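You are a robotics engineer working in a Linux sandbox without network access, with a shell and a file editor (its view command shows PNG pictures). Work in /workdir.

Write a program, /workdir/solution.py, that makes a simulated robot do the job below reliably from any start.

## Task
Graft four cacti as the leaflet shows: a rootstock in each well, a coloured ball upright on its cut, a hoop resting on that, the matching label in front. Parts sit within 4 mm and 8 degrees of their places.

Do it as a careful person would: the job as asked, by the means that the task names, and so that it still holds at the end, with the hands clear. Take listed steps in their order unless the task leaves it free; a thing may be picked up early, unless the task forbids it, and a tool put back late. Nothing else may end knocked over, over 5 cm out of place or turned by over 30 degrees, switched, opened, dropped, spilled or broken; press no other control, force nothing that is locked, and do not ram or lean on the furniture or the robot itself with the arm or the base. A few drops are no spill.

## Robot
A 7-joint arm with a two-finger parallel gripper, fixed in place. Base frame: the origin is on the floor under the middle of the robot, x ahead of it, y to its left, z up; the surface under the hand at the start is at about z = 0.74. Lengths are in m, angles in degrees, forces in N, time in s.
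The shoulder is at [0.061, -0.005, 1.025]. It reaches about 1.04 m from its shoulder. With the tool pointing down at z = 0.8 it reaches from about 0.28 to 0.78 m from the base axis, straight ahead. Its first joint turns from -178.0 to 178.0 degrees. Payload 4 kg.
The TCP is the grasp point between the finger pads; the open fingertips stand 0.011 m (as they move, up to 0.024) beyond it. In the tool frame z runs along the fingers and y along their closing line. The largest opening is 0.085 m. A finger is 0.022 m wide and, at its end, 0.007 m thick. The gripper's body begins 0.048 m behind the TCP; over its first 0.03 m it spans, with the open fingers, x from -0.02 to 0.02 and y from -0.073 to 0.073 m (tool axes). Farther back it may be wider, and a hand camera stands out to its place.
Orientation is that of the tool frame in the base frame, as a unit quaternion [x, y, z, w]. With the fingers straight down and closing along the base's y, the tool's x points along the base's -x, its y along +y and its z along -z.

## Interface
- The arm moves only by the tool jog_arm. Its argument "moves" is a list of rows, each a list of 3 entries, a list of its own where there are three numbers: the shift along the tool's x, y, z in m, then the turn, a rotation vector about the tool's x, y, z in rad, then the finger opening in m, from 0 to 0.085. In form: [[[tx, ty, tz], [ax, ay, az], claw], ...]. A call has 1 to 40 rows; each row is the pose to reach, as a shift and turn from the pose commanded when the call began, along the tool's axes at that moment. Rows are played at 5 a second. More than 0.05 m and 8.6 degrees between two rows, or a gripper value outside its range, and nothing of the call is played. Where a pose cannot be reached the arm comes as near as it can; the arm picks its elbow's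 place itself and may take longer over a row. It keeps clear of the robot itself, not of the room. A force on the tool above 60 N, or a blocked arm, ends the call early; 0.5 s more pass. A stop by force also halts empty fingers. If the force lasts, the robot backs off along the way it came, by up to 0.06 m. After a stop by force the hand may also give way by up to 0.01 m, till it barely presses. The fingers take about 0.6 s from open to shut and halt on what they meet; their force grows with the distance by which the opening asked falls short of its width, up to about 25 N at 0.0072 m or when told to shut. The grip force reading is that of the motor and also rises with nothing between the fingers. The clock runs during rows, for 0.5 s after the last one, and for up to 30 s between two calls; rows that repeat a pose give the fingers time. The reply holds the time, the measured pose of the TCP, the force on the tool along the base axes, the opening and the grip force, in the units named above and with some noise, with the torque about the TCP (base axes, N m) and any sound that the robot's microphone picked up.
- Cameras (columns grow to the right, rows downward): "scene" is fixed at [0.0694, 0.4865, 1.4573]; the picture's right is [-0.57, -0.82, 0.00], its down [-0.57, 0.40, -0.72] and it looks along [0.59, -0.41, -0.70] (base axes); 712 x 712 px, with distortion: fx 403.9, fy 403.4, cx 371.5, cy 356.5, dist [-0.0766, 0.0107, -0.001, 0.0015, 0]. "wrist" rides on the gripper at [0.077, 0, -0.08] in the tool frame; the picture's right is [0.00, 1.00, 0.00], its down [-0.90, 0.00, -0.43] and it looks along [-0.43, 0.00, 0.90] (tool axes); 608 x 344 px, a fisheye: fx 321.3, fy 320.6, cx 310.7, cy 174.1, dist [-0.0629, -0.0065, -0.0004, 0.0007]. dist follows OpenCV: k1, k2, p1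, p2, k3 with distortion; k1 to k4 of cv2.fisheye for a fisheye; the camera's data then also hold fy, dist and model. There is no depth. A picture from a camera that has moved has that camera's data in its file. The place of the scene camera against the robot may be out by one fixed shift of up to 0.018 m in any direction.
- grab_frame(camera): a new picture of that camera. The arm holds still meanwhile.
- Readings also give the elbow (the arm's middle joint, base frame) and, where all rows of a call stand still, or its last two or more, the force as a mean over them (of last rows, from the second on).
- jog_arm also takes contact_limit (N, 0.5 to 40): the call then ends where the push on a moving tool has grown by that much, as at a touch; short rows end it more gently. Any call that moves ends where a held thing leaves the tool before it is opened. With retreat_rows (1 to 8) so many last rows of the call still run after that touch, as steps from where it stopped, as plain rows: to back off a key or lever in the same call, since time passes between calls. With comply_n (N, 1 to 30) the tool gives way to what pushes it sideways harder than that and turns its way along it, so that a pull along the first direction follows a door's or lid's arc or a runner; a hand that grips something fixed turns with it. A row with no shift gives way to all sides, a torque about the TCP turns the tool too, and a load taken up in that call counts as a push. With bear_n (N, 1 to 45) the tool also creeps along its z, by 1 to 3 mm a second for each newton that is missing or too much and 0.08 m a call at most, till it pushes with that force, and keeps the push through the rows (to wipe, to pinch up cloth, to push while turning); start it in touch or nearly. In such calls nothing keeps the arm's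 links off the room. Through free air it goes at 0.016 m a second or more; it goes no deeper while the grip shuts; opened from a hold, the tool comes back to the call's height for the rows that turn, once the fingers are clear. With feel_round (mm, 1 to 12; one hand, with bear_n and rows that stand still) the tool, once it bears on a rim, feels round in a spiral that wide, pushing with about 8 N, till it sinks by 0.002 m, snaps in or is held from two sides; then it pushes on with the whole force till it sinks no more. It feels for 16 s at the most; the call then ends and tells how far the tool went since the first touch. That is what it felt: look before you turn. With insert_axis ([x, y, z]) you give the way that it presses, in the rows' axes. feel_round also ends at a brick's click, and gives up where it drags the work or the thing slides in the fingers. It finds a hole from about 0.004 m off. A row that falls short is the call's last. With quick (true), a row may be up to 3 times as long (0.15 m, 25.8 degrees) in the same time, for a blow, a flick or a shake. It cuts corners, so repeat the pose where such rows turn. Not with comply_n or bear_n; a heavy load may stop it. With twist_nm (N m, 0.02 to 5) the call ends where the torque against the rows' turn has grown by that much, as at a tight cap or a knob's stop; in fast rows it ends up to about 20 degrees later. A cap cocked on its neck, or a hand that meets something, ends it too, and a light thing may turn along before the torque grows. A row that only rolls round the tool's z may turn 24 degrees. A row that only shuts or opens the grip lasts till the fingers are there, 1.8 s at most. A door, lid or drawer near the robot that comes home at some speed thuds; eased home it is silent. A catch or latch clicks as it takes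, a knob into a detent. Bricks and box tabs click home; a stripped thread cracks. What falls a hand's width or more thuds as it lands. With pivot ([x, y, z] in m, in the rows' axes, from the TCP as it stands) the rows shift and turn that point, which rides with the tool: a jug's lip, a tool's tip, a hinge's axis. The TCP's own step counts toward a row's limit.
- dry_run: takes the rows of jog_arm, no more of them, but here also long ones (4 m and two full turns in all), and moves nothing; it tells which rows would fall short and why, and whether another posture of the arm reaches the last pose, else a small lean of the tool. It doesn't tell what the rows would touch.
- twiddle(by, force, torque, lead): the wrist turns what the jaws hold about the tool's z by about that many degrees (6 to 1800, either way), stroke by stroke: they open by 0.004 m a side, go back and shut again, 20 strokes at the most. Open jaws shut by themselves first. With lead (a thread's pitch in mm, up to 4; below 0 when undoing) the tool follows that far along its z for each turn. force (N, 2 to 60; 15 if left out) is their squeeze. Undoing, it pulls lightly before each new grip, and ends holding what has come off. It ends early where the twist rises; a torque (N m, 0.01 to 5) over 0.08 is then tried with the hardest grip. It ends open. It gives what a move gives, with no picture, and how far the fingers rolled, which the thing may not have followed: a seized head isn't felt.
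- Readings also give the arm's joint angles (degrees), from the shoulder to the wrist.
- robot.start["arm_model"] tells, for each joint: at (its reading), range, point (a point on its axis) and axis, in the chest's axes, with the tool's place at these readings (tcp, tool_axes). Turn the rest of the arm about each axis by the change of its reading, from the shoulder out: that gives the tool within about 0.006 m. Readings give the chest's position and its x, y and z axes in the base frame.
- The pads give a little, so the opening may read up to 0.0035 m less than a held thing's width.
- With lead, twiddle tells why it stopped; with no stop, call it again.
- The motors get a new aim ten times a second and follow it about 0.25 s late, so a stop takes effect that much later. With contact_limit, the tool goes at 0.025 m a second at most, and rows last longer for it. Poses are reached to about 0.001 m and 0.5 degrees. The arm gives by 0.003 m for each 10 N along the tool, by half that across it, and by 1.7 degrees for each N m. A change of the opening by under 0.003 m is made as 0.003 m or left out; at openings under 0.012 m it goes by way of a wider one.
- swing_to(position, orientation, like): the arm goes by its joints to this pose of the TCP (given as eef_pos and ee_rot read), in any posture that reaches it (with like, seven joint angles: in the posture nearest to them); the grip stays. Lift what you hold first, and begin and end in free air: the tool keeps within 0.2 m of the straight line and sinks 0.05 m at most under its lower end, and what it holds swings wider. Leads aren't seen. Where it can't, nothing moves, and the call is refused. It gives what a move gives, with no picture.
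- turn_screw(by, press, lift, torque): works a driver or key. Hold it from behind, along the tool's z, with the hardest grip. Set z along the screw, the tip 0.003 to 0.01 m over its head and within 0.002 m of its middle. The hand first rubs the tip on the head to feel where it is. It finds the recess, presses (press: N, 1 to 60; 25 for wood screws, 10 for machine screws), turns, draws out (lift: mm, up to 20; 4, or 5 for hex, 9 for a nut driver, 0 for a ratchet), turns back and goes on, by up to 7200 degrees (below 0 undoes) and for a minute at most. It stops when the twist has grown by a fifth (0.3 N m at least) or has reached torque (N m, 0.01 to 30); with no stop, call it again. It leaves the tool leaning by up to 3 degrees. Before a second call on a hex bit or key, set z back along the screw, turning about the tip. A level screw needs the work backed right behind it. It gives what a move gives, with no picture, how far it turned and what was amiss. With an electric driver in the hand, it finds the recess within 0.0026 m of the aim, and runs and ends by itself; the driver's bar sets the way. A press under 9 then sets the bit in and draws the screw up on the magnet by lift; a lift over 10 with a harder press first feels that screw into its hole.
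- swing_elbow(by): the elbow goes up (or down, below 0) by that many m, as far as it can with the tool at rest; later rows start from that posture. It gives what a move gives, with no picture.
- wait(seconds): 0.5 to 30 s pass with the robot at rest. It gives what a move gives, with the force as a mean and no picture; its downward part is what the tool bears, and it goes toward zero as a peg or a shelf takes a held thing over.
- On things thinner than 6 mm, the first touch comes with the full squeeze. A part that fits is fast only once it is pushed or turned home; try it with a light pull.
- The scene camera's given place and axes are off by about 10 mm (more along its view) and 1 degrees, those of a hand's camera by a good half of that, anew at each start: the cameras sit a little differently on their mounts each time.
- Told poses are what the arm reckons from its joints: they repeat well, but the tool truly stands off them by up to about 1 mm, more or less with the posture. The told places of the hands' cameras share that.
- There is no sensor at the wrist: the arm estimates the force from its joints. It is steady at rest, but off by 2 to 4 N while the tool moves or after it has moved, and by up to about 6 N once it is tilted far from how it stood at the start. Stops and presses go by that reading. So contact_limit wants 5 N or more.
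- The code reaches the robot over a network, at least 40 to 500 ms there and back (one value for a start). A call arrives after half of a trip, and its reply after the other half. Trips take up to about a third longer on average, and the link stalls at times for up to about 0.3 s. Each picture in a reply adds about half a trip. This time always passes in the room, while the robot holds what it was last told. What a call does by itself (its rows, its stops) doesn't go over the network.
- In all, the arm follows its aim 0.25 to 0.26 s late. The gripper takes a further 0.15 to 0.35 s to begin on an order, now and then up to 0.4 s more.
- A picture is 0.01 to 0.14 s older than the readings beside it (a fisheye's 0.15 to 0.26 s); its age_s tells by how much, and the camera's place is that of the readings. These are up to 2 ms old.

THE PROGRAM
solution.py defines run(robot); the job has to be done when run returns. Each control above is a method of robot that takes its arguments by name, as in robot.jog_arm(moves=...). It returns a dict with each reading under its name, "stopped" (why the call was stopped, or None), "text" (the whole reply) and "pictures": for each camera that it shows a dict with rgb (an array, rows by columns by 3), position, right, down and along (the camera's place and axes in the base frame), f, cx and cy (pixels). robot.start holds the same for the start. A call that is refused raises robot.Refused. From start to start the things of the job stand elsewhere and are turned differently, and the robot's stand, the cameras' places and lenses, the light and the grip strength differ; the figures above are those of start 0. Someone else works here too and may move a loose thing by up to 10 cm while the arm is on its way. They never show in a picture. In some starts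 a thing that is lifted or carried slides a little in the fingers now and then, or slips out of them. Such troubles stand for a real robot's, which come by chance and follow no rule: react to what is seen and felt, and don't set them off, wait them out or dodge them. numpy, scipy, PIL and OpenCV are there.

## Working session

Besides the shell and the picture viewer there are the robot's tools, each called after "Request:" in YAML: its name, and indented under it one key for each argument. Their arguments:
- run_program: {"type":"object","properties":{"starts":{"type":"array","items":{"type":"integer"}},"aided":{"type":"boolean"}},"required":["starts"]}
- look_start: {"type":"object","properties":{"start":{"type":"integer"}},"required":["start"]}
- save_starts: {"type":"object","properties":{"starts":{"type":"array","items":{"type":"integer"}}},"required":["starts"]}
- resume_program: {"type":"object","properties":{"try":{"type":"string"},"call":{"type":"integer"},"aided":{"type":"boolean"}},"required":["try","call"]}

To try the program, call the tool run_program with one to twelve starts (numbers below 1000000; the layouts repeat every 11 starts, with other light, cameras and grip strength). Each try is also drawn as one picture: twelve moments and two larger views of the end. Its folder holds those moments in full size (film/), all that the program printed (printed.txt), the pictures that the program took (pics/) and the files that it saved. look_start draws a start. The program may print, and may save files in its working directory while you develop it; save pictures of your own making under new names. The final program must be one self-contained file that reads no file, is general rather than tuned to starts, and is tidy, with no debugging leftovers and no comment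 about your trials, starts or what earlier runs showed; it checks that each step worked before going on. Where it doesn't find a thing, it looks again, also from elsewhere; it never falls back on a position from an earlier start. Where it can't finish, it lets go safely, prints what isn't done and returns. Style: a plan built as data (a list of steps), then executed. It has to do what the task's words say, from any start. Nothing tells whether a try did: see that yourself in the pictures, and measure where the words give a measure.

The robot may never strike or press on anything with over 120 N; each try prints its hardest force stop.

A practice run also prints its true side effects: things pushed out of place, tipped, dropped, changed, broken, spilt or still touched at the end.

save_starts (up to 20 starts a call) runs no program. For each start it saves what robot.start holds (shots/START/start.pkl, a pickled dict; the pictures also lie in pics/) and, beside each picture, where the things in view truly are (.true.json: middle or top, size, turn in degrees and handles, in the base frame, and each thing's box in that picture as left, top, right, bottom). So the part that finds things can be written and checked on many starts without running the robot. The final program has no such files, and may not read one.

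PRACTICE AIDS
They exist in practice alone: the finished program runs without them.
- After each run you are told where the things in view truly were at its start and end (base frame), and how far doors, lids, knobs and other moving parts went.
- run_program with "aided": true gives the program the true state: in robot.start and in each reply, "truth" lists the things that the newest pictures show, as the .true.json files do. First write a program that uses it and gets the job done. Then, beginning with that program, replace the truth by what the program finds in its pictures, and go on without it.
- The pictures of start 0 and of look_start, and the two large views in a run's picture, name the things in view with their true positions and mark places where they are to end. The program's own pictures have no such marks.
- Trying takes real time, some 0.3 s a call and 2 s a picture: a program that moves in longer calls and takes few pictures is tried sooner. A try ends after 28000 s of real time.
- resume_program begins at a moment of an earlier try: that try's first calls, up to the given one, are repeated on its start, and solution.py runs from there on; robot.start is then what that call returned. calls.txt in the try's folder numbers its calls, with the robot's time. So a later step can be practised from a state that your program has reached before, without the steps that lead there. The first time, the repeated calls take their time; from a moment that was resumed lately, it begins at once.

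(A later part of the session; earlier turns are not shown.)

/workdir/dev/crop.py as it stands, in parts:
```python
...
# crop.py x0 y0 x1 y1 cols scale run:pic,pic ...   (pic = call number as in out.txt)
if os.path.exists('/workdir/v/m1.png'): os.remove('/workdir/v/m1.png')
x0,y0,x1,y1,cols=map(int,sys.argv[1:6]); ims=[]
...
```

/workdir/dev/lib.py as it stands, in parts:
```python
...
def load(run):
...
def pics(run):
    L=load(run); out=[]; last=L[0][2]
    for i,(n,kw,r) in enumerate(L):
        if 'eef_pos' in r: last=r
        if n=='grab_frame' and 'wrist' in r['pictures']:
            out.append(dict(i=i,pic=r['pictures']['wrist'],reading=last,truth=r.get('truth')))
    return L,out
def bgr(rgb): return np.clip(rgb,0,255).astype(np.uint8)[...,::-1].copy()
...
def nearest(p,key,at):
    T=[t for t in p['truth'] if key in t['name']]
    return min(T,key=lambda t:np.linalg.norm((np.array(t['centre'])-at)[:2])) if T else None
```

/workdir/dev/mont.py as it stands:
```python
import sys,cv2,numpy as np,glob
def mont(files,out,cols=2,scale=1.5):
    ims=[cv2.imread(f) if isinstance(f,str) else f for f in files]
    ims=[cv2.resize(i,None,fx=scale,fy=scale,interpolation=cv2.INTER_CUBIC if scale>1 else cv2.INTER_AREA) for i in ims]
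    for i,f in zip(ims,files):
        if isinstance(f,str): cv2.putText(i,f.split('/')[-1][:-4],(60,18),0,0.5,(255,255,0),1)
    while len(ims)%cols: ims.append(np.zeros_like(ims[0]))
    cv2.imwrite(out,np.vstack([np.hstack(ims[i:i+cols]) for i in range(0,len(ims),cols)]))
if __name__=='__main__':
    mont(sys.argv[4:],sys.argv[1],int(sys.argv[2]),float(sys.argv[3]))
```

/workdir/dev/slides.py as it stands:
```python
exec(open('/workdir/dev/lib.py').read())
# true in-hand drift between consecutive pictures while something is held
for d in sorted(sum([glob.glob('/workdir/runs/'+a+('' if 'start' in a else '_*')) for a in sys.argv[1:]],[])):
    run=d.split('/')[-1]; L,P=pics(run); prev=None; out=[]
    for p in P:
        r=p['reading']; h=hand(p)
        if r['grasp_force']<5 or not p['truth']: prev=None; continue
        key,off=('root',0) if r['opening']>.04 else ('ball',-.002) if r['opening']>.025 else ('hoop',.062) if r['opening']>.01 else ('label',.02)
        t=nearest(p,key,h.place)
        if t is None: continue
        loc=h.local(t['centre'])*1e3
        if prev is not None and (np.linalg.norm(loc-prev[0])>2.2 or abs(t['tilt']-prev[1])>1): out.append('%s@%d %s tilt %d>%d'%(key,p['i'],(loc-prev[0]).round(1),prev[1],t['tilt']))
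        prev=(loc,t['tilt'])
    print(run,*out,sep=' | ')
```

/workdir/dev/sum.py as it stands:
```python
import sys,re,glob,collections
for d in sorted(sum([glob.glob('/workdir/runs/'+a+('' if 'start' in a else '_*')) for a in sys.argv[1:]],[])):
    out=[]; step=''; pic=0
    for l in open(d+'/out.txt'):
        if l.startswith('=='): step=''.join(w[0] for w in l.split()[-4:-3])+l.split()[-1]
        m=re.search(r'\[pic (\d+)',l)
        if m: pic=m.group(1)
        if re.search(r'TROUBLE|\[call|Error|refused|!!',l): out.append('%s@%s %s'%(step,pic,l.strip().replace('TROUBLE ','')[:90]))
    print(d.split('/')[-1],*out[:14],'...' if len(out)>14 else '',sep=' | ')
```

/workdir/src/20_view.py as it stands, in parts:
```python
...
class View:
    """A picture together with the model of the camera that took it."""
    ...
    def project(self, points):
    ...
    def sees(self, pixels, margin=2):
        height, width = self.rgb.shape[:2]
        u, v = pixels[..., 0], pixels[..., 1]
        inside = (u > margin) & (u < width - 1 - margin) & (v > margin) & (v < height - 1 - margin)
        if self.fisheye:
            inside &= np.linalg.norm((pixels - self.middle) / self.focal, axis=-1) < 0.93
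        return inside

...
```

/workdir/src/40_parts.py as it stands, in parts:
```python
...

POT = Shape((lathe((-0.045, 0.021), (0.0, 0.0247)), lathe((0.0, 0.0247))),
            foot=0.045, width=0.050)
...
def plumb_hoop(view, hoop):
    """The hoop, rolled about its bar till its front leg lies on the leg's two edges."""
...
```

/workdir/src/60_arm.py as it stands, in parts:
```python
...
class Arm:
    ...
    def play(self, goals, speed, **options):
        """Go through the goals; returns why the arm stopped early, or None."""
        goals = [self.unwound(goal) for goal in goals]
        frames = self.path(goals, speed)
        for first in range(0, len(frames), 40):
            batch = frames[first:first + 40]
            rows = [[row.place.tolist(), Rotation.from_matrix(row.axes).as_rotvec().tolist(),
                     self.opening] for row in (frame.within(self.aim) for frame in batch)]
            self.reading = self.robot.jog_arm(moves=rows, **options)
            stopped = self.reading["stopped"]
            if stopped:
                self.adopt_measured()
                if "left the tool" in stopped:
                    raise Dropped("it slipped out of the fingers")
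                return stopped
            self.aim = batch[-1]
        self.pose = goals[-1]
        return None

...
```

```bash
cd /workdir && export OMP_NUM_THREADS=1; sed -i 's/lathe((-0.045, 0.021), /lathe((-0.045, 0.020), /' src/40_parts.py; cat > dev/drops.py <<'E'
exec(open('/workdir/dev/lib.py').read())
for d in sorted(sum([glob.glob('/workdir/runs/'+a+('' if 'start' in a else '_*')) for a in sys.argv[1:]],[])):
    run=d.split('/')[-1]; L=load(run); g=None; n=0; prev=L[0][2]
    for i,(name,kw,r) in enumerate(L):
        if 'eef_pos' not in r: continue
        if r['stopped'] and 'left the tool' in r['stopped'] and g:
            w=g['opening']; key='root' if w>.04 else 'ball' if w>.025 else 'hoop' if w>.01 else 'label'
            nxt=next((x[2] for x in L[i:] if x[2].get('truth')),None)
            t=nxt and nearest(nxt,key,np.array(r['eef_pos']))
            dd=np.array(r['eef_pos'])-g['eef_pos']
            print(run,'call',i,'grip#',n,key,'F%.0f'%g['grasp_force'],'after %.1fs'%(r['clock']-g['clock']),'up %.0f across %.0f'%(dd[2]*1e3,np.hypot(*dd[:2])*1e3),r['stopped'][11:17],'/%d'%len(kw['moves']),'open',r['opening'],t and ((np.array(t['centre'])-r['eef_pos'])[:2].round(3),t['centre'][2],t['tilt']))
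            g=None
        elif r['grasp_force']>5 and r['opening']>.0015 and g is None and prev['grasp_force']<5: g=r; n+=1
        elif r['grasp_force']<5: g=None
        prev=r
E
python3 dev/drops.py 010 011; python3 dev/slides.py 011 | cut -c1-700; python3 dev/sum.py 011 | sed -E 's/[a-z][0-9]@[0-9]+ \[call [0-9]+\] (None|thud) stopped in row [0-9]+: the held[^|]*\| //g; s/it slipped out of the fingers/SLIP/g'
```

```text
010_start1 call 181 grip# 9 hoop F39 after 1.9s up 34 across 0 row 5: /7 open 0.0019 (array([0.008, 0.002]), 0.812, 3)
010_start1 call 260 grip# 13 hoop F39 after 2.2s up 45 across 0 row 7: /7 open 0.0012 (array([0.016, 0.001]), 0.812, 3)
010_start1 call 321 grip# 16 label F33 after 4.2s up 66 across 44 row 6: /36 open 0.0 (array([-0.019, -0.021]), 0.741, 90)
010_start1 call 359 grip# 17 label F33 after 4.5s up 66 across 44 row 6: /25 open 0.0 (array([-0.022, -0.035]), 0.741, 90)
011_start1 call 126 grip# 6 ball F16 after 2.1s up 72 across 0 row 6: /11 open 0.0248 (array([0.001, 0.001]), 0.753, 2)
011_start1 call 414 grip# 16 label F33 after 5.6s up 68 across 99 row 11 /25 open 0.0 None
011_start1 call 452 grip# 17 label F33 after 7.2s up 73 across 237 row 20 /26 open 0.0 (array([-0.004, -0.052]), 0.772, 1)
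011_start11 call 68 grip# 3 root F19 after 2.3s up 98 across 0 row 7: /10 open 0.0444 (array([0.065, 0.074]), 0.785, 0)
011_start9 call 250 grip# 10 hoop F29 after 5.7s up 46 across 151 row 11 /11 open 0.0015 (array([-0.08 ,  0.096]), 0.811, 142)
011_start1 | hoop@223 [ 4.2 -0.5  2.4] tilt 1>4 | hoop@256 [ 4.1 -2.3  0.8] tilt 1>4 | label@413 [ 5.3  0.2 15.7] tilt 0>0 | label@453 [-3.6 -2.6 88.6] tilt 0>1
011_start10 | root@48 [-0.2 -0.2  7.2] tilt 0>2 | hoop@257 [-0.9  0.6  3.3] tilt 1>2
011_start11 | ball@225 [ 0.2  0.5 -4.2] tilt 0>0 | hoop@244 [3.8 0.4 1.4] tilt 0>4
011_start12
011_start2
011_start7 | hoop@194 [ 5.1 -0.1  2.6] tilt 0>4 | hoop@227 [24.4 12.3 68.1] tilt 1>90 | hoop@232 [ -5.    2.3 -39.8] tilt 90>90
011_start8
011_start9 | hoop@216 [ 3.7 -0.6  1.7] tilt 0>3 | hoop@218 [ 4.1 -0.3  2. ] tilt 3>7 | hoop@220 [-3.4  0.1 -0.2] tilt 7>4 | label@395 [ 1.2 -0.2  2. ] tilt 0>2
011_start1 | b2@125 SLIP | h2@238 its legs do not find the holes | h2@271 its legs do not find the holes | h3@303 it is not found | h3@313 it is not found | h3@323 it is not found | h4@333 it is not found | h4@343 it is not found | h4@353 it is not found | l3@413 SLIP | l3@425 it is not found | l3@435 it is not found | ...
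011_start10 | 
011_start11 | r3@67 SLIP | r4@100 the fingers did not close on it | r4@115 the fingers did not close on it | r4@128 the fingers did not close on it | b2@160 the fingers did not close on it | h1@259 its legs do not find the holes | h4@337 it is not found | h4@349 it is not found | h4@361 it is not found | 
011_start12 | r1@22 it has been moved | r4@92 it has been moved | r4@102 it has been moved | 
011_start2 | 
011_start7 | h1@209 its legs do not find the holes | h4@287 it is not found | h4@299 it is not found | h4@311 it is not found | 
011_start8 | b2@121 it has been moved | 
011_start9 | r2@42 it has been moved | b3@146 a pose is out of reach | b3@153 a pose is out of reach | b3@160 a pose is out of reach | h2@235 its legs do not find the holes | h2@249 SLIP | h2@283 its legs do not find the holes | h3@287 [call 288] thud None | h3@295 it is not found | h3@307 it is not found | h3@319 it is not found | h4@331 it is not found | h4@343 it is not found | ...
```

```bash
cd /workdir
cat > dev/tmp.py <<'E'
exec(open('/workdir/dev/lib.py').read())
ims=[]
for run in ('011_start1','011_start7','011_start9','011_start11','010_start2'):
    L,P=pics(run); seen={}
    for p in P:
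        v=View(p['pic'])
        for t in p['truth']:
            if t['tilt']>12 and p['reading']['grasp_force']<5 and 'label' not in t['name']:
                k=(t['name'][:12],tuple(np.round(t['centre'],2)),t['tilt']//10); px=v.project(t['centre']); d=np.linalg.norm(v.place-t['centre'])
                if v.sees(px,25) and px[1]<230 and (k not in seen or d<seen[k][0]): seen[k]=(d,p['i'],px,v,t)
    for k,(d,i,px,v,t) in seen.items():
        print(run,i,t['name'][:12],t['centre'],t['tilt'],end=' | ')
        w=int(max(t['size'])*1.7*321/d); c=cv2.resize(bgr(cv2.getRectSubPix(v.rgb,(w,w),tuple(px))),(230,230),interpolation=cv2.INTER_CUBIC)
        cv2.putText(c,'%s %d t%d'%(run[9:],i,t['tilt']),(3,14),0,.5,(255,255,0)); ims.append(c)
    print()
mont(ims[:24],'v/m1.png',8,1)
E
rm -f v/m1.png; python3 dev/tmp.py
```

```text
011_start1 275 grafting hoo [0.58, -0.188, 0.802] 84 | 011_start1 490 pink cactus  [0.619, -0.285, 0.791] 89 | 011_start1 297 grafting hoo [0.573, -0.215, 0.787] 90 | 011_start1 297 grafting hoo [0.59, -0.187, 0.807] 90 | 
011_start7 336 grafting hoo [0.606, 0.128, 0.787] 90 | 
011_start9 446 grafting hoo [0.585, -0.144, 0.787] 90 | 011_start9 402 grafting hoo [0.436, -0.045, 0.751] 90 | 011_start9 424 grafting hoo [0.581, -0.102, 0.787] 90 | 
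011_start11 98 potted roots [0.886, 0.021, 0.764] 84 | 011_start11 126 potted roots [0.885, 0.025, 0.764] 84 | 011_start11 133 potted roots [0.885, 0.027, 0.764] 84 | 011_start11 408 yellow cactu [0.712, -0.149, 0.756] 52 | 011_start11 329 grafting hoo [0.539, -0.05, 0.782] 121 | 011_start11 408 grafting hoo [0.535, -0.047, 0.779] 118 | 
010_start2 332 grafting hoo [0.27, -0.588, 0.779] 85 | 010_start2 444 grafting hoo [0.262, -0.587, 0.779] 85 | 010_start2 400 grafting hoo [0.225, -0.632, 0.778] 117 | 
```

View /workdir/v/m1.png

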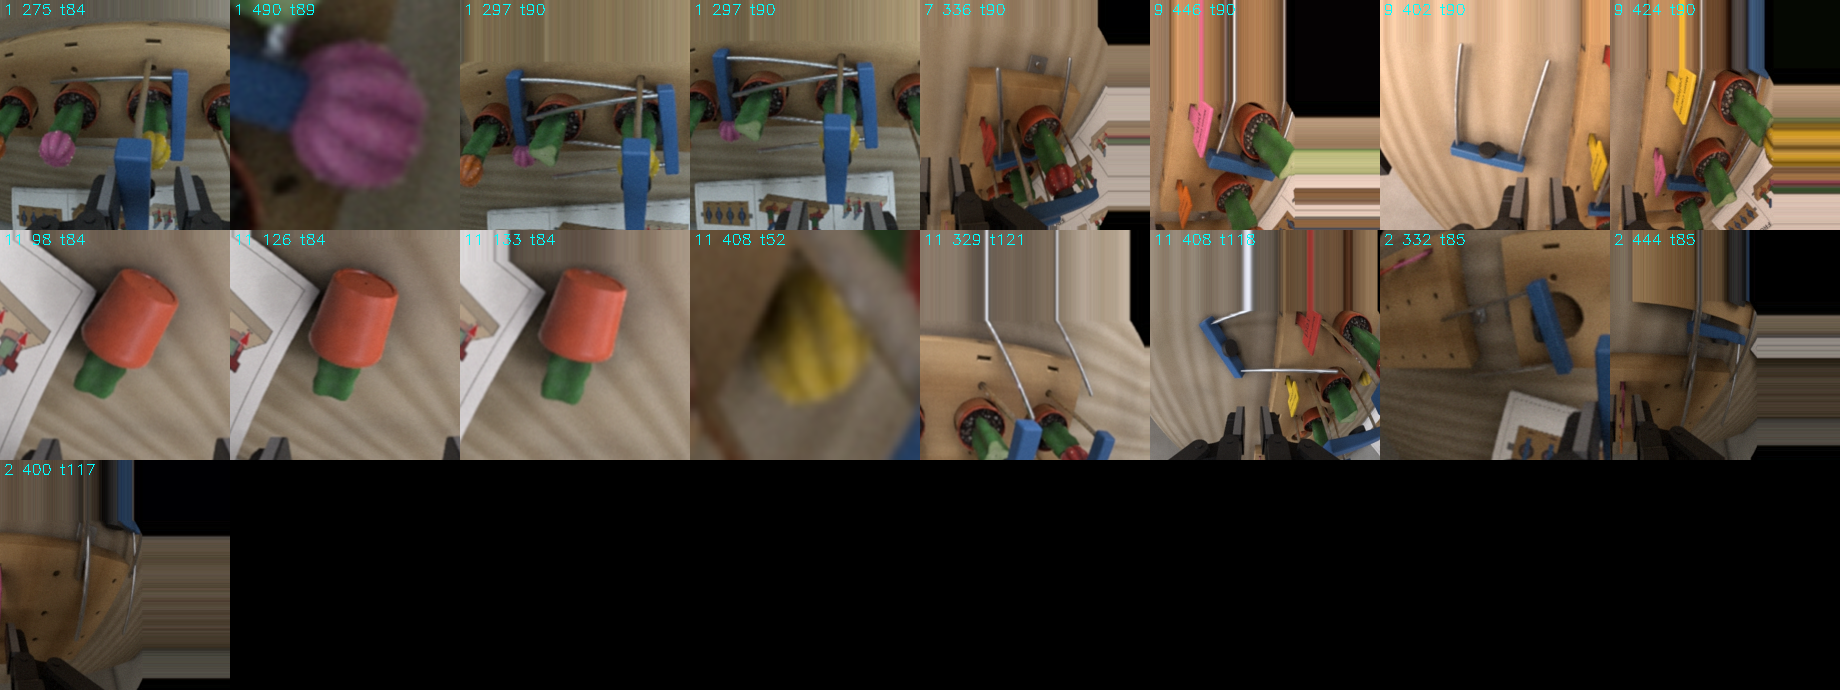

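```bash
cd /workdir && ls . src dev runs && cat src/00_head.py src/10_geometry.py src/20_view.py
```

```text
.:
bak
dev
pics
runs
shots
solution.py
src
start0
v

dev:
base.py
build.sh
cal.pkl
cam.py
collect.py
crop.py
det.py
drops.py
hook.py
lib.py
lm.py
m1.py
m2.py
mont.py
p_view.py
pots.py
slides.py
sum.py
t1.py
tmp.py
touch.py

runs:
002_start2
003_start0
004_start0
005_start0
006_start0
007_start17
008_start1
008_start10
008_start11
008_start2
008_start3
008_start4
008_start5
008_start7
008_start8
008_start9
009_start0
010_start1
010_start2
010_start3
010_start4
010_start5
010_start6
011_start1
011_start10
011_start11
011_start12
011_start2
011_start7
011_start8
011_start9

src:
00_head.py
10_geometry.py
20_view.py
30_block.py
40_parts.py
50_hand.py
60_arm.py
70_bench.py
80_steps.py
90_run.py
"""Graft a row of four cacti: rootstocks, balls, hoops and labels, in the leaflet's order.

Lengths are in m and angles in degrees. The frames of the block and the rack have
x towards the back of the table, y to the left along the row and z as in the base frame.
"""
from dataclasses import dataclass, replace
from functools import cached_property
from itertools import product

import cv2
import numpy as np
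from scipy.optimize import least_squares
from scipy.spatial.transform import Rotation

ORDER = ("red", "yellow", "pink", "orange")  # the leaflet's row, from left to right
UP = np.array([0.0, 0.0, 1.0])

# The table, the block and the rack.
TABLE = 0.74
WOOD_TOP = 0.776
WELL_FLOOR = 0.750
CHAMFER = 0.0015
WELLS_Y = 0.08 * np.array([1.5, 0.5, -0.5, -1.5])
LEG_X = 0.038
LEG_RADIUS = 0.002
SLOT_X = -0.066


class Trouble(Exception):
    """A step did not go as it should."""


# ---------------------------------------------------------------- geometry

def turn(axis, angle):
    return Rotation.from_euler(axis, angle, degrees=True).as_matrix()


def at_height(point, z):
    return np.array([point[0], point[1], z])


def unit(vectors):
    return vectors / (np.linalg.norm(vectors, axis=-1, keepdims=True) + 1e-12)


def peak_offset(before, peak, after):
    """Where the parabola through three neighbouring values has its top."""
    return np.clip(0.5 * (before - after) / np.minimum(before - 2 * peak + after, -1e-9), -1, 1)


@dataclass(frozen=True)
class Frame:
    """Where something is, and how it is turned."""
    place: np.ndarray
    axes: np.ndarray

    @staticmethod
    def upright(x, y, yaw=0.0, z=0.0):
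        return Frame(np.array([x, y, z], float), turn("z", yaw))

    @property
    def yaw(self):
        return np.degrees(np.arctan2(self.axes[1, 0], self.axes[0, 0]))

    @property
    def lean(self):
        return np.degrees(np.arccos(np.clip(self.axes[2, 2], -1, 1)))

    def world(self, local):
        return np.asarray(local, float) @ self.axes.T + self.place

    def local(self, world):
        return (np.asarray(world, float) - self.place) @ self.axes

    def carrying(self, inner):
        """Where a frame is that is given within this one."""
        return Frame(self.world(inner.place), self.axes @ inner.axes)

    def within(self, outer):
        """This frame as it is given within another."""
        return Frame(outer.local(self.place), outer.axes.T @ self.axes)

    def nudged(self, by):
        """Shifted along its own axes by the first three numbers, and turned by the other three."""
        by = np.asarray(by, float)
        return self.carrying(Frame(by[:3], Rotation.from_rotvec(by[3:], degrees=True).as_matrix()))


@dataclass(frozen=True)
class Pose:
    """The hand: its camera looks towards `heading`, and its fingers lean that way by `tilt`."""
    place: np.ndarray
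    heading: float
    tilt: float = 0.0

    @property
    def axes(self):
        return turn("z", self.heading) @ turn("y", 180.0 - self.tilt)

    @property
    def leaning(self):
        """The tilt as a rotation vector."""
        return -self.tilt * self.axes[:, 1]

    @property
    def frame(self):
        return Frame(self.place, self.axes)

    def shifted(self, by):
        return replace(self, place=self.place + by)

    def raised_to(self, z):
        return replace(self, place=at_height(self.place, z))

    @staticmethod
    def bringing(tool_point, target, heading, tilt=0.0):
        """The pose that brings a point given in the tool frame to `target`."""
        pose = Pose(np.asarray(target, float), heading, tilt)
        return pose.shifted(-pose.axes @ np.asarray(tool_point, float))


# ---------------------------------------------------------------- cameras

class View:
    """A picture together with the model of the camera that took it."""

    def __init__(self, picture, mount=np.zeros(6), balance=np.ones(3)):
        self.rgb = np.minimum(np.asarray(picture["rgb"]) * balance, 255).astype(np.float32)
        self.focal = np.array([picture["f"], picture.get("fy", picture["f"])])
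        self.middle = np.array([picture["cx"], picture["cy"]])
        self.dist = np.array(picture.get("dist", np.zeros(5)), float)
        self.fisheye = picture.get("model") == "fisheye"
        axes = np.array([picture["right"], picture["down"], picture["along"]], float).T
        self.told = Frame(np.array(picture["position"]), Rotation.from_matrix(axes).as_matrix())
        self.correct(mount)

    def correct(self, mount):
        """Allow for the camera's shift and turn on its mount."""
        camera = self.told.nudged(mount)
        self.place, self.axes = camera.place, camera.axes

    def project(self, points):
        q = (np.asarray(points, float) - self.place) @ self.axes
        k = self.dist
        if self.fisheye:
            r = np.hypot(q[..., 0], q[..., 1]) + 1e-12
            t = np.minimum(np.arctan2(r, q[..., 2]), 1.6)
            flat = q[..., :2] * (t * np.polyval([*k[3::-1], 1], t * t) / r)[..., None]
        else:
            x, y = np.moveaxis(q[..., :2] / np.maximum(q[..., 2:], 1e-3), -1, 0)
            s = x * x + y * y
            gain = np.polyval([k[4], k[1], k[0], 1], s)
            flat = np.stack([x * gain + 2 * k[2] * x * y + k[3] * (s + 2 * x * x),
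                             y * gain + 2 * k[3] * x * y + k[2] * (s + 2 * y * y)], -1)
        return flat * self.focal + self.middle

    def rays(self, pixels):
        """Directions in the base frame of the hand camera's pixels."""
        flat = (np.asarray(pixels, float) - self.middle) / self.focal
        bent = np.linalg.norm(flat, axis=-1, keepdims=True)
        t = bent
        for _ in range(10):
            t = bent / np.polyval([*self.dist[3::-1], 1], t * t)
        return np.concatenate([np.sin(t) * unit(flat), np.cos(t)], -1) @ self.axes.T

    def on_level(self, pixels, z):
        """Where the pixels' rays meet the level plane at height z."""
        rays = self.rays(pixels)
        return self.place + rays * (z - self.place[2]) / np.minimum(rays[..., 2:], -1e-3)

    def sees(self, pixels, margin=2):
        height, width = self.rgb.shape[:2]
        u, v = pixels[..., 0], pixels[..., 1]
        inside = (u > margin) & (u < width - 1 - margin) & (v > margin) & (v < height - 1 - margin)
        if self.fisheye:
            inside &= np.linalg.norm((pixels - self.middle) / self.focal, axis=-1) < 0.93
        return inside

    def level_map(self, image, xs, ys, z, frame=Frame.upright(0, 0)):
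        """An image as it falls on a level plane (rows by ys, columns by xs), and what is seen."""
        grid = np.stack([*np.meshgrid(xs, ys), np.full((len(ys), len(xs)), z)], -1)
        pixels = self.project(frame.world(grid))
        return sample(image, pixels), self.sees(pixels)

    @cached_property
    def tint(self):
        """Each pixel's hue and saturation as the angle and size of a complex number."""
        smooth = cv2.GaussianBlur(self.rgb, (0, 0), 0.7)
        return smooth @ np.exp(2j * np.pi / 3 * np.arange(3)) / (smooth.max(-1) + 8)

    def painted(self, paint):
        """1 where the picture has the paint's colour, which glare makes paler, and else 0."""
        glare = np.clip((self.rgb.max(-1) - 200) / 50, 0, 1)
        off = abs(np.angle(self.tint * np.exp(-1j * np.radians(paint.hue)), deg=True))
        return np.float32((off < paint.spread + 4 * glare)
                          & (abs(self.tint) > paint.palest * (1 - 0.3 * glare)))


def sample(image, pixels):
    pixels = pixels.astype(np.float32)
    return cv2.remap(image, pixels[..., 0], pixels[..., 1], cv2.INTER_LINEAR,
                     borderMode=cv2.BORDER_REPLICATE)
```

```bash
cd /workdir && cat src/30_block.py src/40_parts.py src/50_hand.py
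```

```text
# ---------------------------------------------------------------- finding the block

WOOD_COLOUR = np.array([1.28, 1.0, 0.69])
MARK_LEVEL = WOOD_TOP - CHAMFER
HOLE, SLOT = (0.0027, 0.0027), (0.0015, 0.0065)
MARKS = [(x, y, size) for y in WELLS_Y
         for x, size in ((SLOT_X, SLOT), (-LEG_X, HOLE), (LEG_X, HOLE))]


def is_wood(rgb):
    red, green, blue = np.moveaxis(rgb, -1, 0)
    return (red > green) & (green > 1.15 * blue) & (green > 0.55 * red) & (red > 40)


def spot_block(view):
    """A rough frame of the block from its row of four dark wells, or None."""
    cell = 0.003
    xs, ys = np.arange(-0.3, 1.1, cell), np.arange(-1.0, 1.0, cell)
    rgb, seen = view.level_map(view.rgb, xs, ys, WOOD_TOP)
    light = cv2.GaussianBlur(np.log(rgb[..., 0] + rgb[..., 1] + 10), (0, 0), 1.0)

    def beside(image, distance, angle):
        dx, dy = distance / cell * turn("z", angle)[:2, 0]
        return cv2.warpAffine(image, np.float32([[1, 0, -dx], [0, 1, -dy]]), image.shape[::-1])

    rims = np.sort([beside(light, 0.031, a) - beside(light, 0.016, a) for a in range(0, 360, 30)], 0)
    wood = cv2.blur(is_wood(rgb).astype(np.float32), (21, 21))
    well = (np.clip(rims[:6].mean(0), 0, 0.4) * seen * wood).astype(np.float32)
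    best, found = 0.4, None
    for yaw in range(-90, 90, 2):
        row = np.array([beside(well, y, yaw + 90) for y in WELLS_Y])
        score = cv2.GaussianBlur(row.min(0) + row.mean(0), (0, 0), 1.0)
        j, i = np.unravel_index(score.argmax(), score.shape)
        if score[j, i] > best:
            faces_robot = turn("z", yaw)[:2, 0] @ [xs[i], ys[j]] > 0
            best, found = score[j, i], Frame.upright(xs[i], ys[j], yaw if faces_robot else yaw + 180)
    return found


def find_mark(view, block, mark, slack):
    """The pixel of a dark hole or slot in clear wood within `slack` of its place, or None."""
    x, y, (half_x, half_y) = mark
    if unit(view.place - block.world([x, y, MARK_LEVEL]))[2] < 0.7:
        return None
    cell = 0.00025
    nx, ny, reach = (int(length / cell) for length in (half_x + 0.003, half_y + 0.003, slack))
    gx, gy = np.meshgrid(np.arange(-nx, nx + 1) * cell, np.arange(-ny, ny + 1) * cell)
    around = np.linalg.norm([gx / half_x, gy / half_y], 2 if half_x == half_y else np.inf, 0) > 1
    pattern = cv2.GaussianBlur(around.astype(np.float32), (0, 0), 2.0)
    rim = (pattern > 0.99).astype(np.float32)
    xs, ys = (np.arange(-n - reach, n + reach + 1) * cell for n in (nx, ny))
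    rgb, seen = view.level_map(view.rgb, x + xs, y + ys, MARK_LEVEL, block)
    match = cv2.matchTemplate(rgb[..., 0] + rgb[..., 1], pattern, cv2.TM_CCOEFF_NORMED)
    clear = cv2.matchTemplate(np.float32(is_wood(rgb) & seen), rim / rim.sum(), cv2.TM_CCORR)
    _, best, _, (i, j) = cv2.minMaxLoc(match)
    if best < 0.75 or clear[j, i] < 0.95 or min(i, j) == 0 or max(i, j) == 2 * reach:
        return None
    dx = (i - reach + peak_offset(*match[j, i - 1:i + 2])) * cell
    dy = (j - reach + peak_offset(*match[j - 1:j + 2, i])) * cell
    return view.project(block.world([x + dx, y + dy, MARK_LEVEL]))


def find_marks(view, block, slack):
    """The block's holes and slots that the view shows: points in its frame, and their pixels."""
    found = [([*mark[:2], MARK_LEVEL], find_mark(view, block, mark, slack)) for mark in MARKS]
    found = [[*point, *pixel] for point, pixel in found if pixel is not None]
    return np.hsplit(np.reshape(found, (-1, 5)), [3])


def refine_block(view, block, slack, least):
    """The block's frame as this view shows it, or None if it shows too few of its marks."""
    points, pixels = find_marks(view, block, slack)
    if len(points) < least:
        return None

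    def misses(v):
        miss = view.project(Frame.upright(*v).world(points)) - pixels
        return np.append(miss, (v[2] - block.yaw) * 0.01 / slack)

    fit = least_squares(misses, [*block.place[:2], block.yaw], x_scale=[1e-3, 1e-3, 1],
                        loss="soft_l1", f_scale=0.7)
    return Frame.upright(*fit.x)


def calibrate(views, block):
    """Fit the hand camera's mount and the block's frame to views from several sides."""
    mount = np.zeros(6)
    for slack in (0.03, 0.004):
        sightings = [(view, *find_marks(view, block, slack)) for view in views]
        if sum(len(points) >= 4 for _, points, _ in sightings) < 3:
            raise Trouble("the block's holes are not seen well enough to calibrate the camera")

        def misses(v):
            rows = [v[:3] / 0.01, v[3:6] / 1.0]
            for view, points, pixels in sightings:
                view.correct(v[:6])
                rows.append((view.project(Frame.upright(*v[6:]).world(points)) - pixels).ravel())
            return np.concatenate(rows)

        fit = least_squares(misses, [*mount, *block.place[:2], block.yaw], loss="soft_l1",
                            x_scale=[1e-3] * 3 + [1] * 3 + [1e-3, 1e-3, 1])
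        mount, block = fit.x[:6], Frame.upright(*fit.x[6:])
        for view in views:
            view.correct(mount)
    note('calib', np.round(mount[:3] * 1000, 1), np.round(mount[3:], 2), block, [len(s[1]) for s in sightings], np.sqrt(np.mean(fit.fun ** 2)))  # DEV
    if np.median(abs(fit.fun)) > 1.5:
        raise Trouble("the views of the block do not agree")
    return mount, block


def white_balance(views, block):
    """Gains for red, green and blue that give the block's wood its own colour."""
    bare = block.world([[[x, y, WOOD_TOP] for x in np.arange(-0.06, 0.04, 0.005)]
                        for y in WELLS_Y[:-1] - 0.04])
    pixels = [view.project(bare) for view in views]
    colours = np.concatenate([sample(v.rgb, p)[v.sees(p)] for v, p in zip(views, pixels)]) + 1
    darker = colours[colours[:, 1] <= np.median(colours[:, 1])]
    gains = WOOD_COLOUR / np.median(darker / darker[:, 1:2], 0)
    return gains / gains.min()

# ---------------------------------------------------------------- finding the parts

@dataclass(frozen=True)
class Paint:
    """A colour: its hue, how far that may stray, and its usual and its least saturation."""
    hue: float
    spread: float
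    usual: float
    palest: float

    @property
    def tint(self):
        return self.usual * np.exp(1j * np.radians(self.hue))


GROUND = Paint(29, 0, 0.35, 0)
GREEN = Paint(95, 48, 0.4, 0.14)
CLAY = Paint(10, 14, 0.55, 0.3)
BLUE = Paint(211, 25, 0.45, 0.25)
COLOURS = {"red": Paint(1, 9, 0.6, 0.42), "yellow": Paint(44, 8, 0.6, 0.45),
           "pink": Paint(-22, 14, 0.42, 0.24), "orange": Paint(19, 8, 0.6, 0.45)}


def box(xs, ys, zs):
    return np.array(list(product(xs, ys, zs)))


def lathe(*rings):
    """Points round the z axis on rings given as (height, radius)."""
    angles = np.radians(np.arange(0, 360, 10))
    return np.array([[r * np.cos(a), r * np.sin(a), z] for z, r in rings for a in angles])


@dataclass(frozen=True)
class Shape:
    """A kind of part, drawn about the point where it is gripped, with z up."""
    solids: tuple
    foot: float
    width: float


POT = Shape((lathe((-0.045, 0.020), (0.0, 0.0247)), lathe((0.0, 0.0247))),
            foot=0.045, width=0.050)
BALL = Shape((lathe((-0.011, 0.010), (-0.006, 0.0133), (0.0, 0.0145), (0.006, 0.0133),
                    (0.011, 0.010), (0.0145, 0.004)),), foot=0.011, width=0.030)
HOOP = Shape((box((-0.0457, 0.0457), (-0.0069, 0.0069), (-0.007, 0.004)),), foot=0.130, width=0.016)
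LABEL = Shape((box((-0.001, 0.001), (-0.017, 0.017), (-0.012, 0.012)),
               box((-0.001, 0.001), (-0.006, 0.006), (-0.046, -0.012))), foot=0.052, width=0.002)


def patches(view, paint, level, size, block):
    """Places on a level where a patch of paint of about that size shows, the fullest first."""
    cell = 0.002
    under = block.local(view.place)
    xs, ys = (middle + np.arange(-0.3, 0.3, cell) for middle in under[:2])
    painted, seen = view.level_map(view.painted(paint), xs, ys, level, block)
    kernel = tuple(int(length / cell) | 1 for length in size)
    filled = cv2.GaussianBlur(cv2.blur(painted * seen, kernel), (0, 0), 2.0)
    peaks = (filled > 0.35) & (filled == cv2.dilate(filled, np.ones((21, 21))))
    rows, columns = np.nonzero(peaks)
    order = np.argsort(-filled[peaks])[:12]
    return [block.world([xs[i], ys[j], level]) for j, i in zip(rows[order], columns[order])]


def silhouette(view, frame, solid, count=60):
    """Points of a convex solid along its outline, and the outward directions in the picture."""
    seen = (frame.world(solid) - view.place) @ view.axes
    flat = seen[:, :2] / np.maximum(seen[:, 2:], 1e-3)
    ring = cv2.convexHull(np.float32(flat), returnPoints=False)[:, 0]
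    ring = np.append(ring, ring[0])
    way = np.append(0, np.cumsum(np.linalg.norm(np.diff(flat[ring], axis=0), axis=1)))
    points, onward = (np.stack([np.interp((np.arange(count) + ahead) / count * way[-1], way, along)
                                for along in solid[ring].T], -1) for ahead in (0.5, 0.55))
    pixels = view.project(frame.world(points))
    normals = unit(view.project(frame.world(onward)) - pixels)[:, ::-1] * [1, -1]
    return points, normals * np.sign(np.sum(normals * (pixels - pixels.mean(0))))


def edge_offsets(view, paint, pixels, normals, reach):
    """How far along each normal the paint ends, and whether it was seen to end there."""
    away = paint.tint - GROUND.tint
    strength = np.float32(np.clip(((view.tint - GROUND.tint) / away).real, -0.5, 1))
    offsets = np.arange(-2 * round(reach) - 6, 2 * round(reach) + 7) / 2
    lines = pixels[:, None] + offsets[:, None] * normals[:, None]
    fall = -np.gradient(cv2.GaussianBlur(sample(strength, lines), (13, 1), 1.6), axis=1)
    inside = sample(cv2.dilate(view.painted(paint), np.ones((3, 3))), lines - 2 * normals[:, None])
    score = fall * inside * view.sees(lines) * np.exp(-0.5 * (offsets / (reach + 1)) ** 2)
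    rows, best = np.arange(len(pixels)), 3 + score[:, 3:-3].argmax(1)
    fine = peak_offset(*(fall[rows, best + k] for k in (-1, 0, 1)))
    return offsets[best] + fine / 2, score[rows, best] > 0.03


def fit_outline(views, shape, paint, start, freedom):
    """Move a shape till its outline lies on the paint's edges.

    `freedom` tells how far it may be off along and about each of its own axes.
    Returns its frame and the share of its outline that lies on an edge.
    """
    freedom = np.array(freedom, float)
    steps = np.zeros(7)
    for search in (0.010, 0.007, 0.004, 0.002, 0.002):
        frame, targets = start.nudged(steps[:6] * freedom), []
        for view, solid in product(views, shape.solids):
            points, normals = silhouette(view, frame, solid)
            pixels = view.project(frame.world(points))
            scale = view.focal[0] / np.linalg.norm(frame.place - view.place)
            offsets, found = edge_offsets(view, paint, pixels, normals, search * scale)
            edges = pixels + offsets[:, None] * normals
            targets.append((view, points[found], normals[found], edges[found], 0.5 + 0.0003 * scale))

        def misses(v):
            moved = start.nudged(v[:6] * freedom)
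            return np.concatenate([v] + [
                (np.sum((view.project(moved.world(points)) - edges) * normals, 1) + 0.15 * v[6]) / blur
                for view, points, normals, edges, blur in targets])

        fit = least_squares(misses, steps, loss="cauchy", f_scale=search / 0.002, max_nfev=20)
        steps = fit.x
    support = np.sum(abs(fit.fun[7:]) < 1.5) / (60 * len(targets))
    return start.nudged(steps[:6] * freedom), support


def plumb_hoop(view, hoop):
    """The hoop, rolled about its bar till its front leg lies on the leg's two edges."""
    length = min(HOOP.foot, hoop.place[2] - WOOD_TOP) - 0.006
    edges = np.array([[[-LEG_X, side, -z] for z in np.linspace(0.014, length, 50)]
                      for side in (-LEG_RADIUS, LEG_RADIUS)])
    across = unit(np.diff(view.project(hoop.world(edges[:, 25])), axis=0)[0])
    light = cv2.GaussianBlur(np.log(view.rgb + 20), (0, 0), 0.7)

    def contrast(frame):
        pixels = view.project(frame.world(edges))
        step = sample(light, pixels + 0.7 * across) - sample(light, pixels - 0.7 * across)
        return np.sqrt(np.linalg.norm(cv2.blur(step, (5, 1)), axis=-1)).mean(1).prod()

    return max((hoop.nudged([0, aside, 0, roll, 0, 0]) for roll in np.arange(-7, 7.01, 0.2)
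                for aside in (-0.0005, 0, 0.0005)), key=contrast)

# ---------------------------------------------------------------- room for the hand

FINGER_HALF = 0.011


def fingertip(opening):
    """How far the fingers reach beyond the TCP."""
    return np.interp(opening, [0.013, 0.03, 0.05, 0.07, 0.085], [0.0244, 0.0237, 0.0213, 0.0163, 0.0111])


def hand_points(opening):
    """Points that fill the hand and its camera, in the tool frame."""
    half, tip = opening / 2, fingertip(opening)
    boxes = [((-FINGER_HALF, FINGER_HALF), (half, half + 0.013), (tip - 0.036, tip)),
             ((-0.014, 0.014), (half, half + 0.030), (tip - 0.060, tip - 0.036)),
             ((-0.020, 0.020), (0.0, 0.073), (-0.080, -0.048)),
             ((-0.040, 0.040), (0.0, 0.045), (-0.120, -0.080)),
             ((-0.070, -0.040), (0.0, 0.030), (-0.130, -0.100)),
             ((0.055, 0.100), (0.0, 0.022), (-0.120, -0.070))]
    points = np.concatenate([box(*(np.linspace(low, high, 2 + int((high - low) / 0.012))
                                   for low, high in sides)) for sides in boxes])
    return np.concatenate([points, points * [1, -1, 1]])


@dataclass(frozen=True)
class Obstacle:
    """An upright post or slab with round corners."""
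    frame: Frame
    top: float
    radius: float = 0.0
    half_sides: tuple = (0.0, 0.0)

    def distance(self, points):
        beside = np.maximum(abs(self.frame.local(points)[:, :2]) - self.half_sides, 0)
        return np.maximum(np.linalg.norm(beside, axis=1) - self.radius, points[:, 2] - self.top).min()
```

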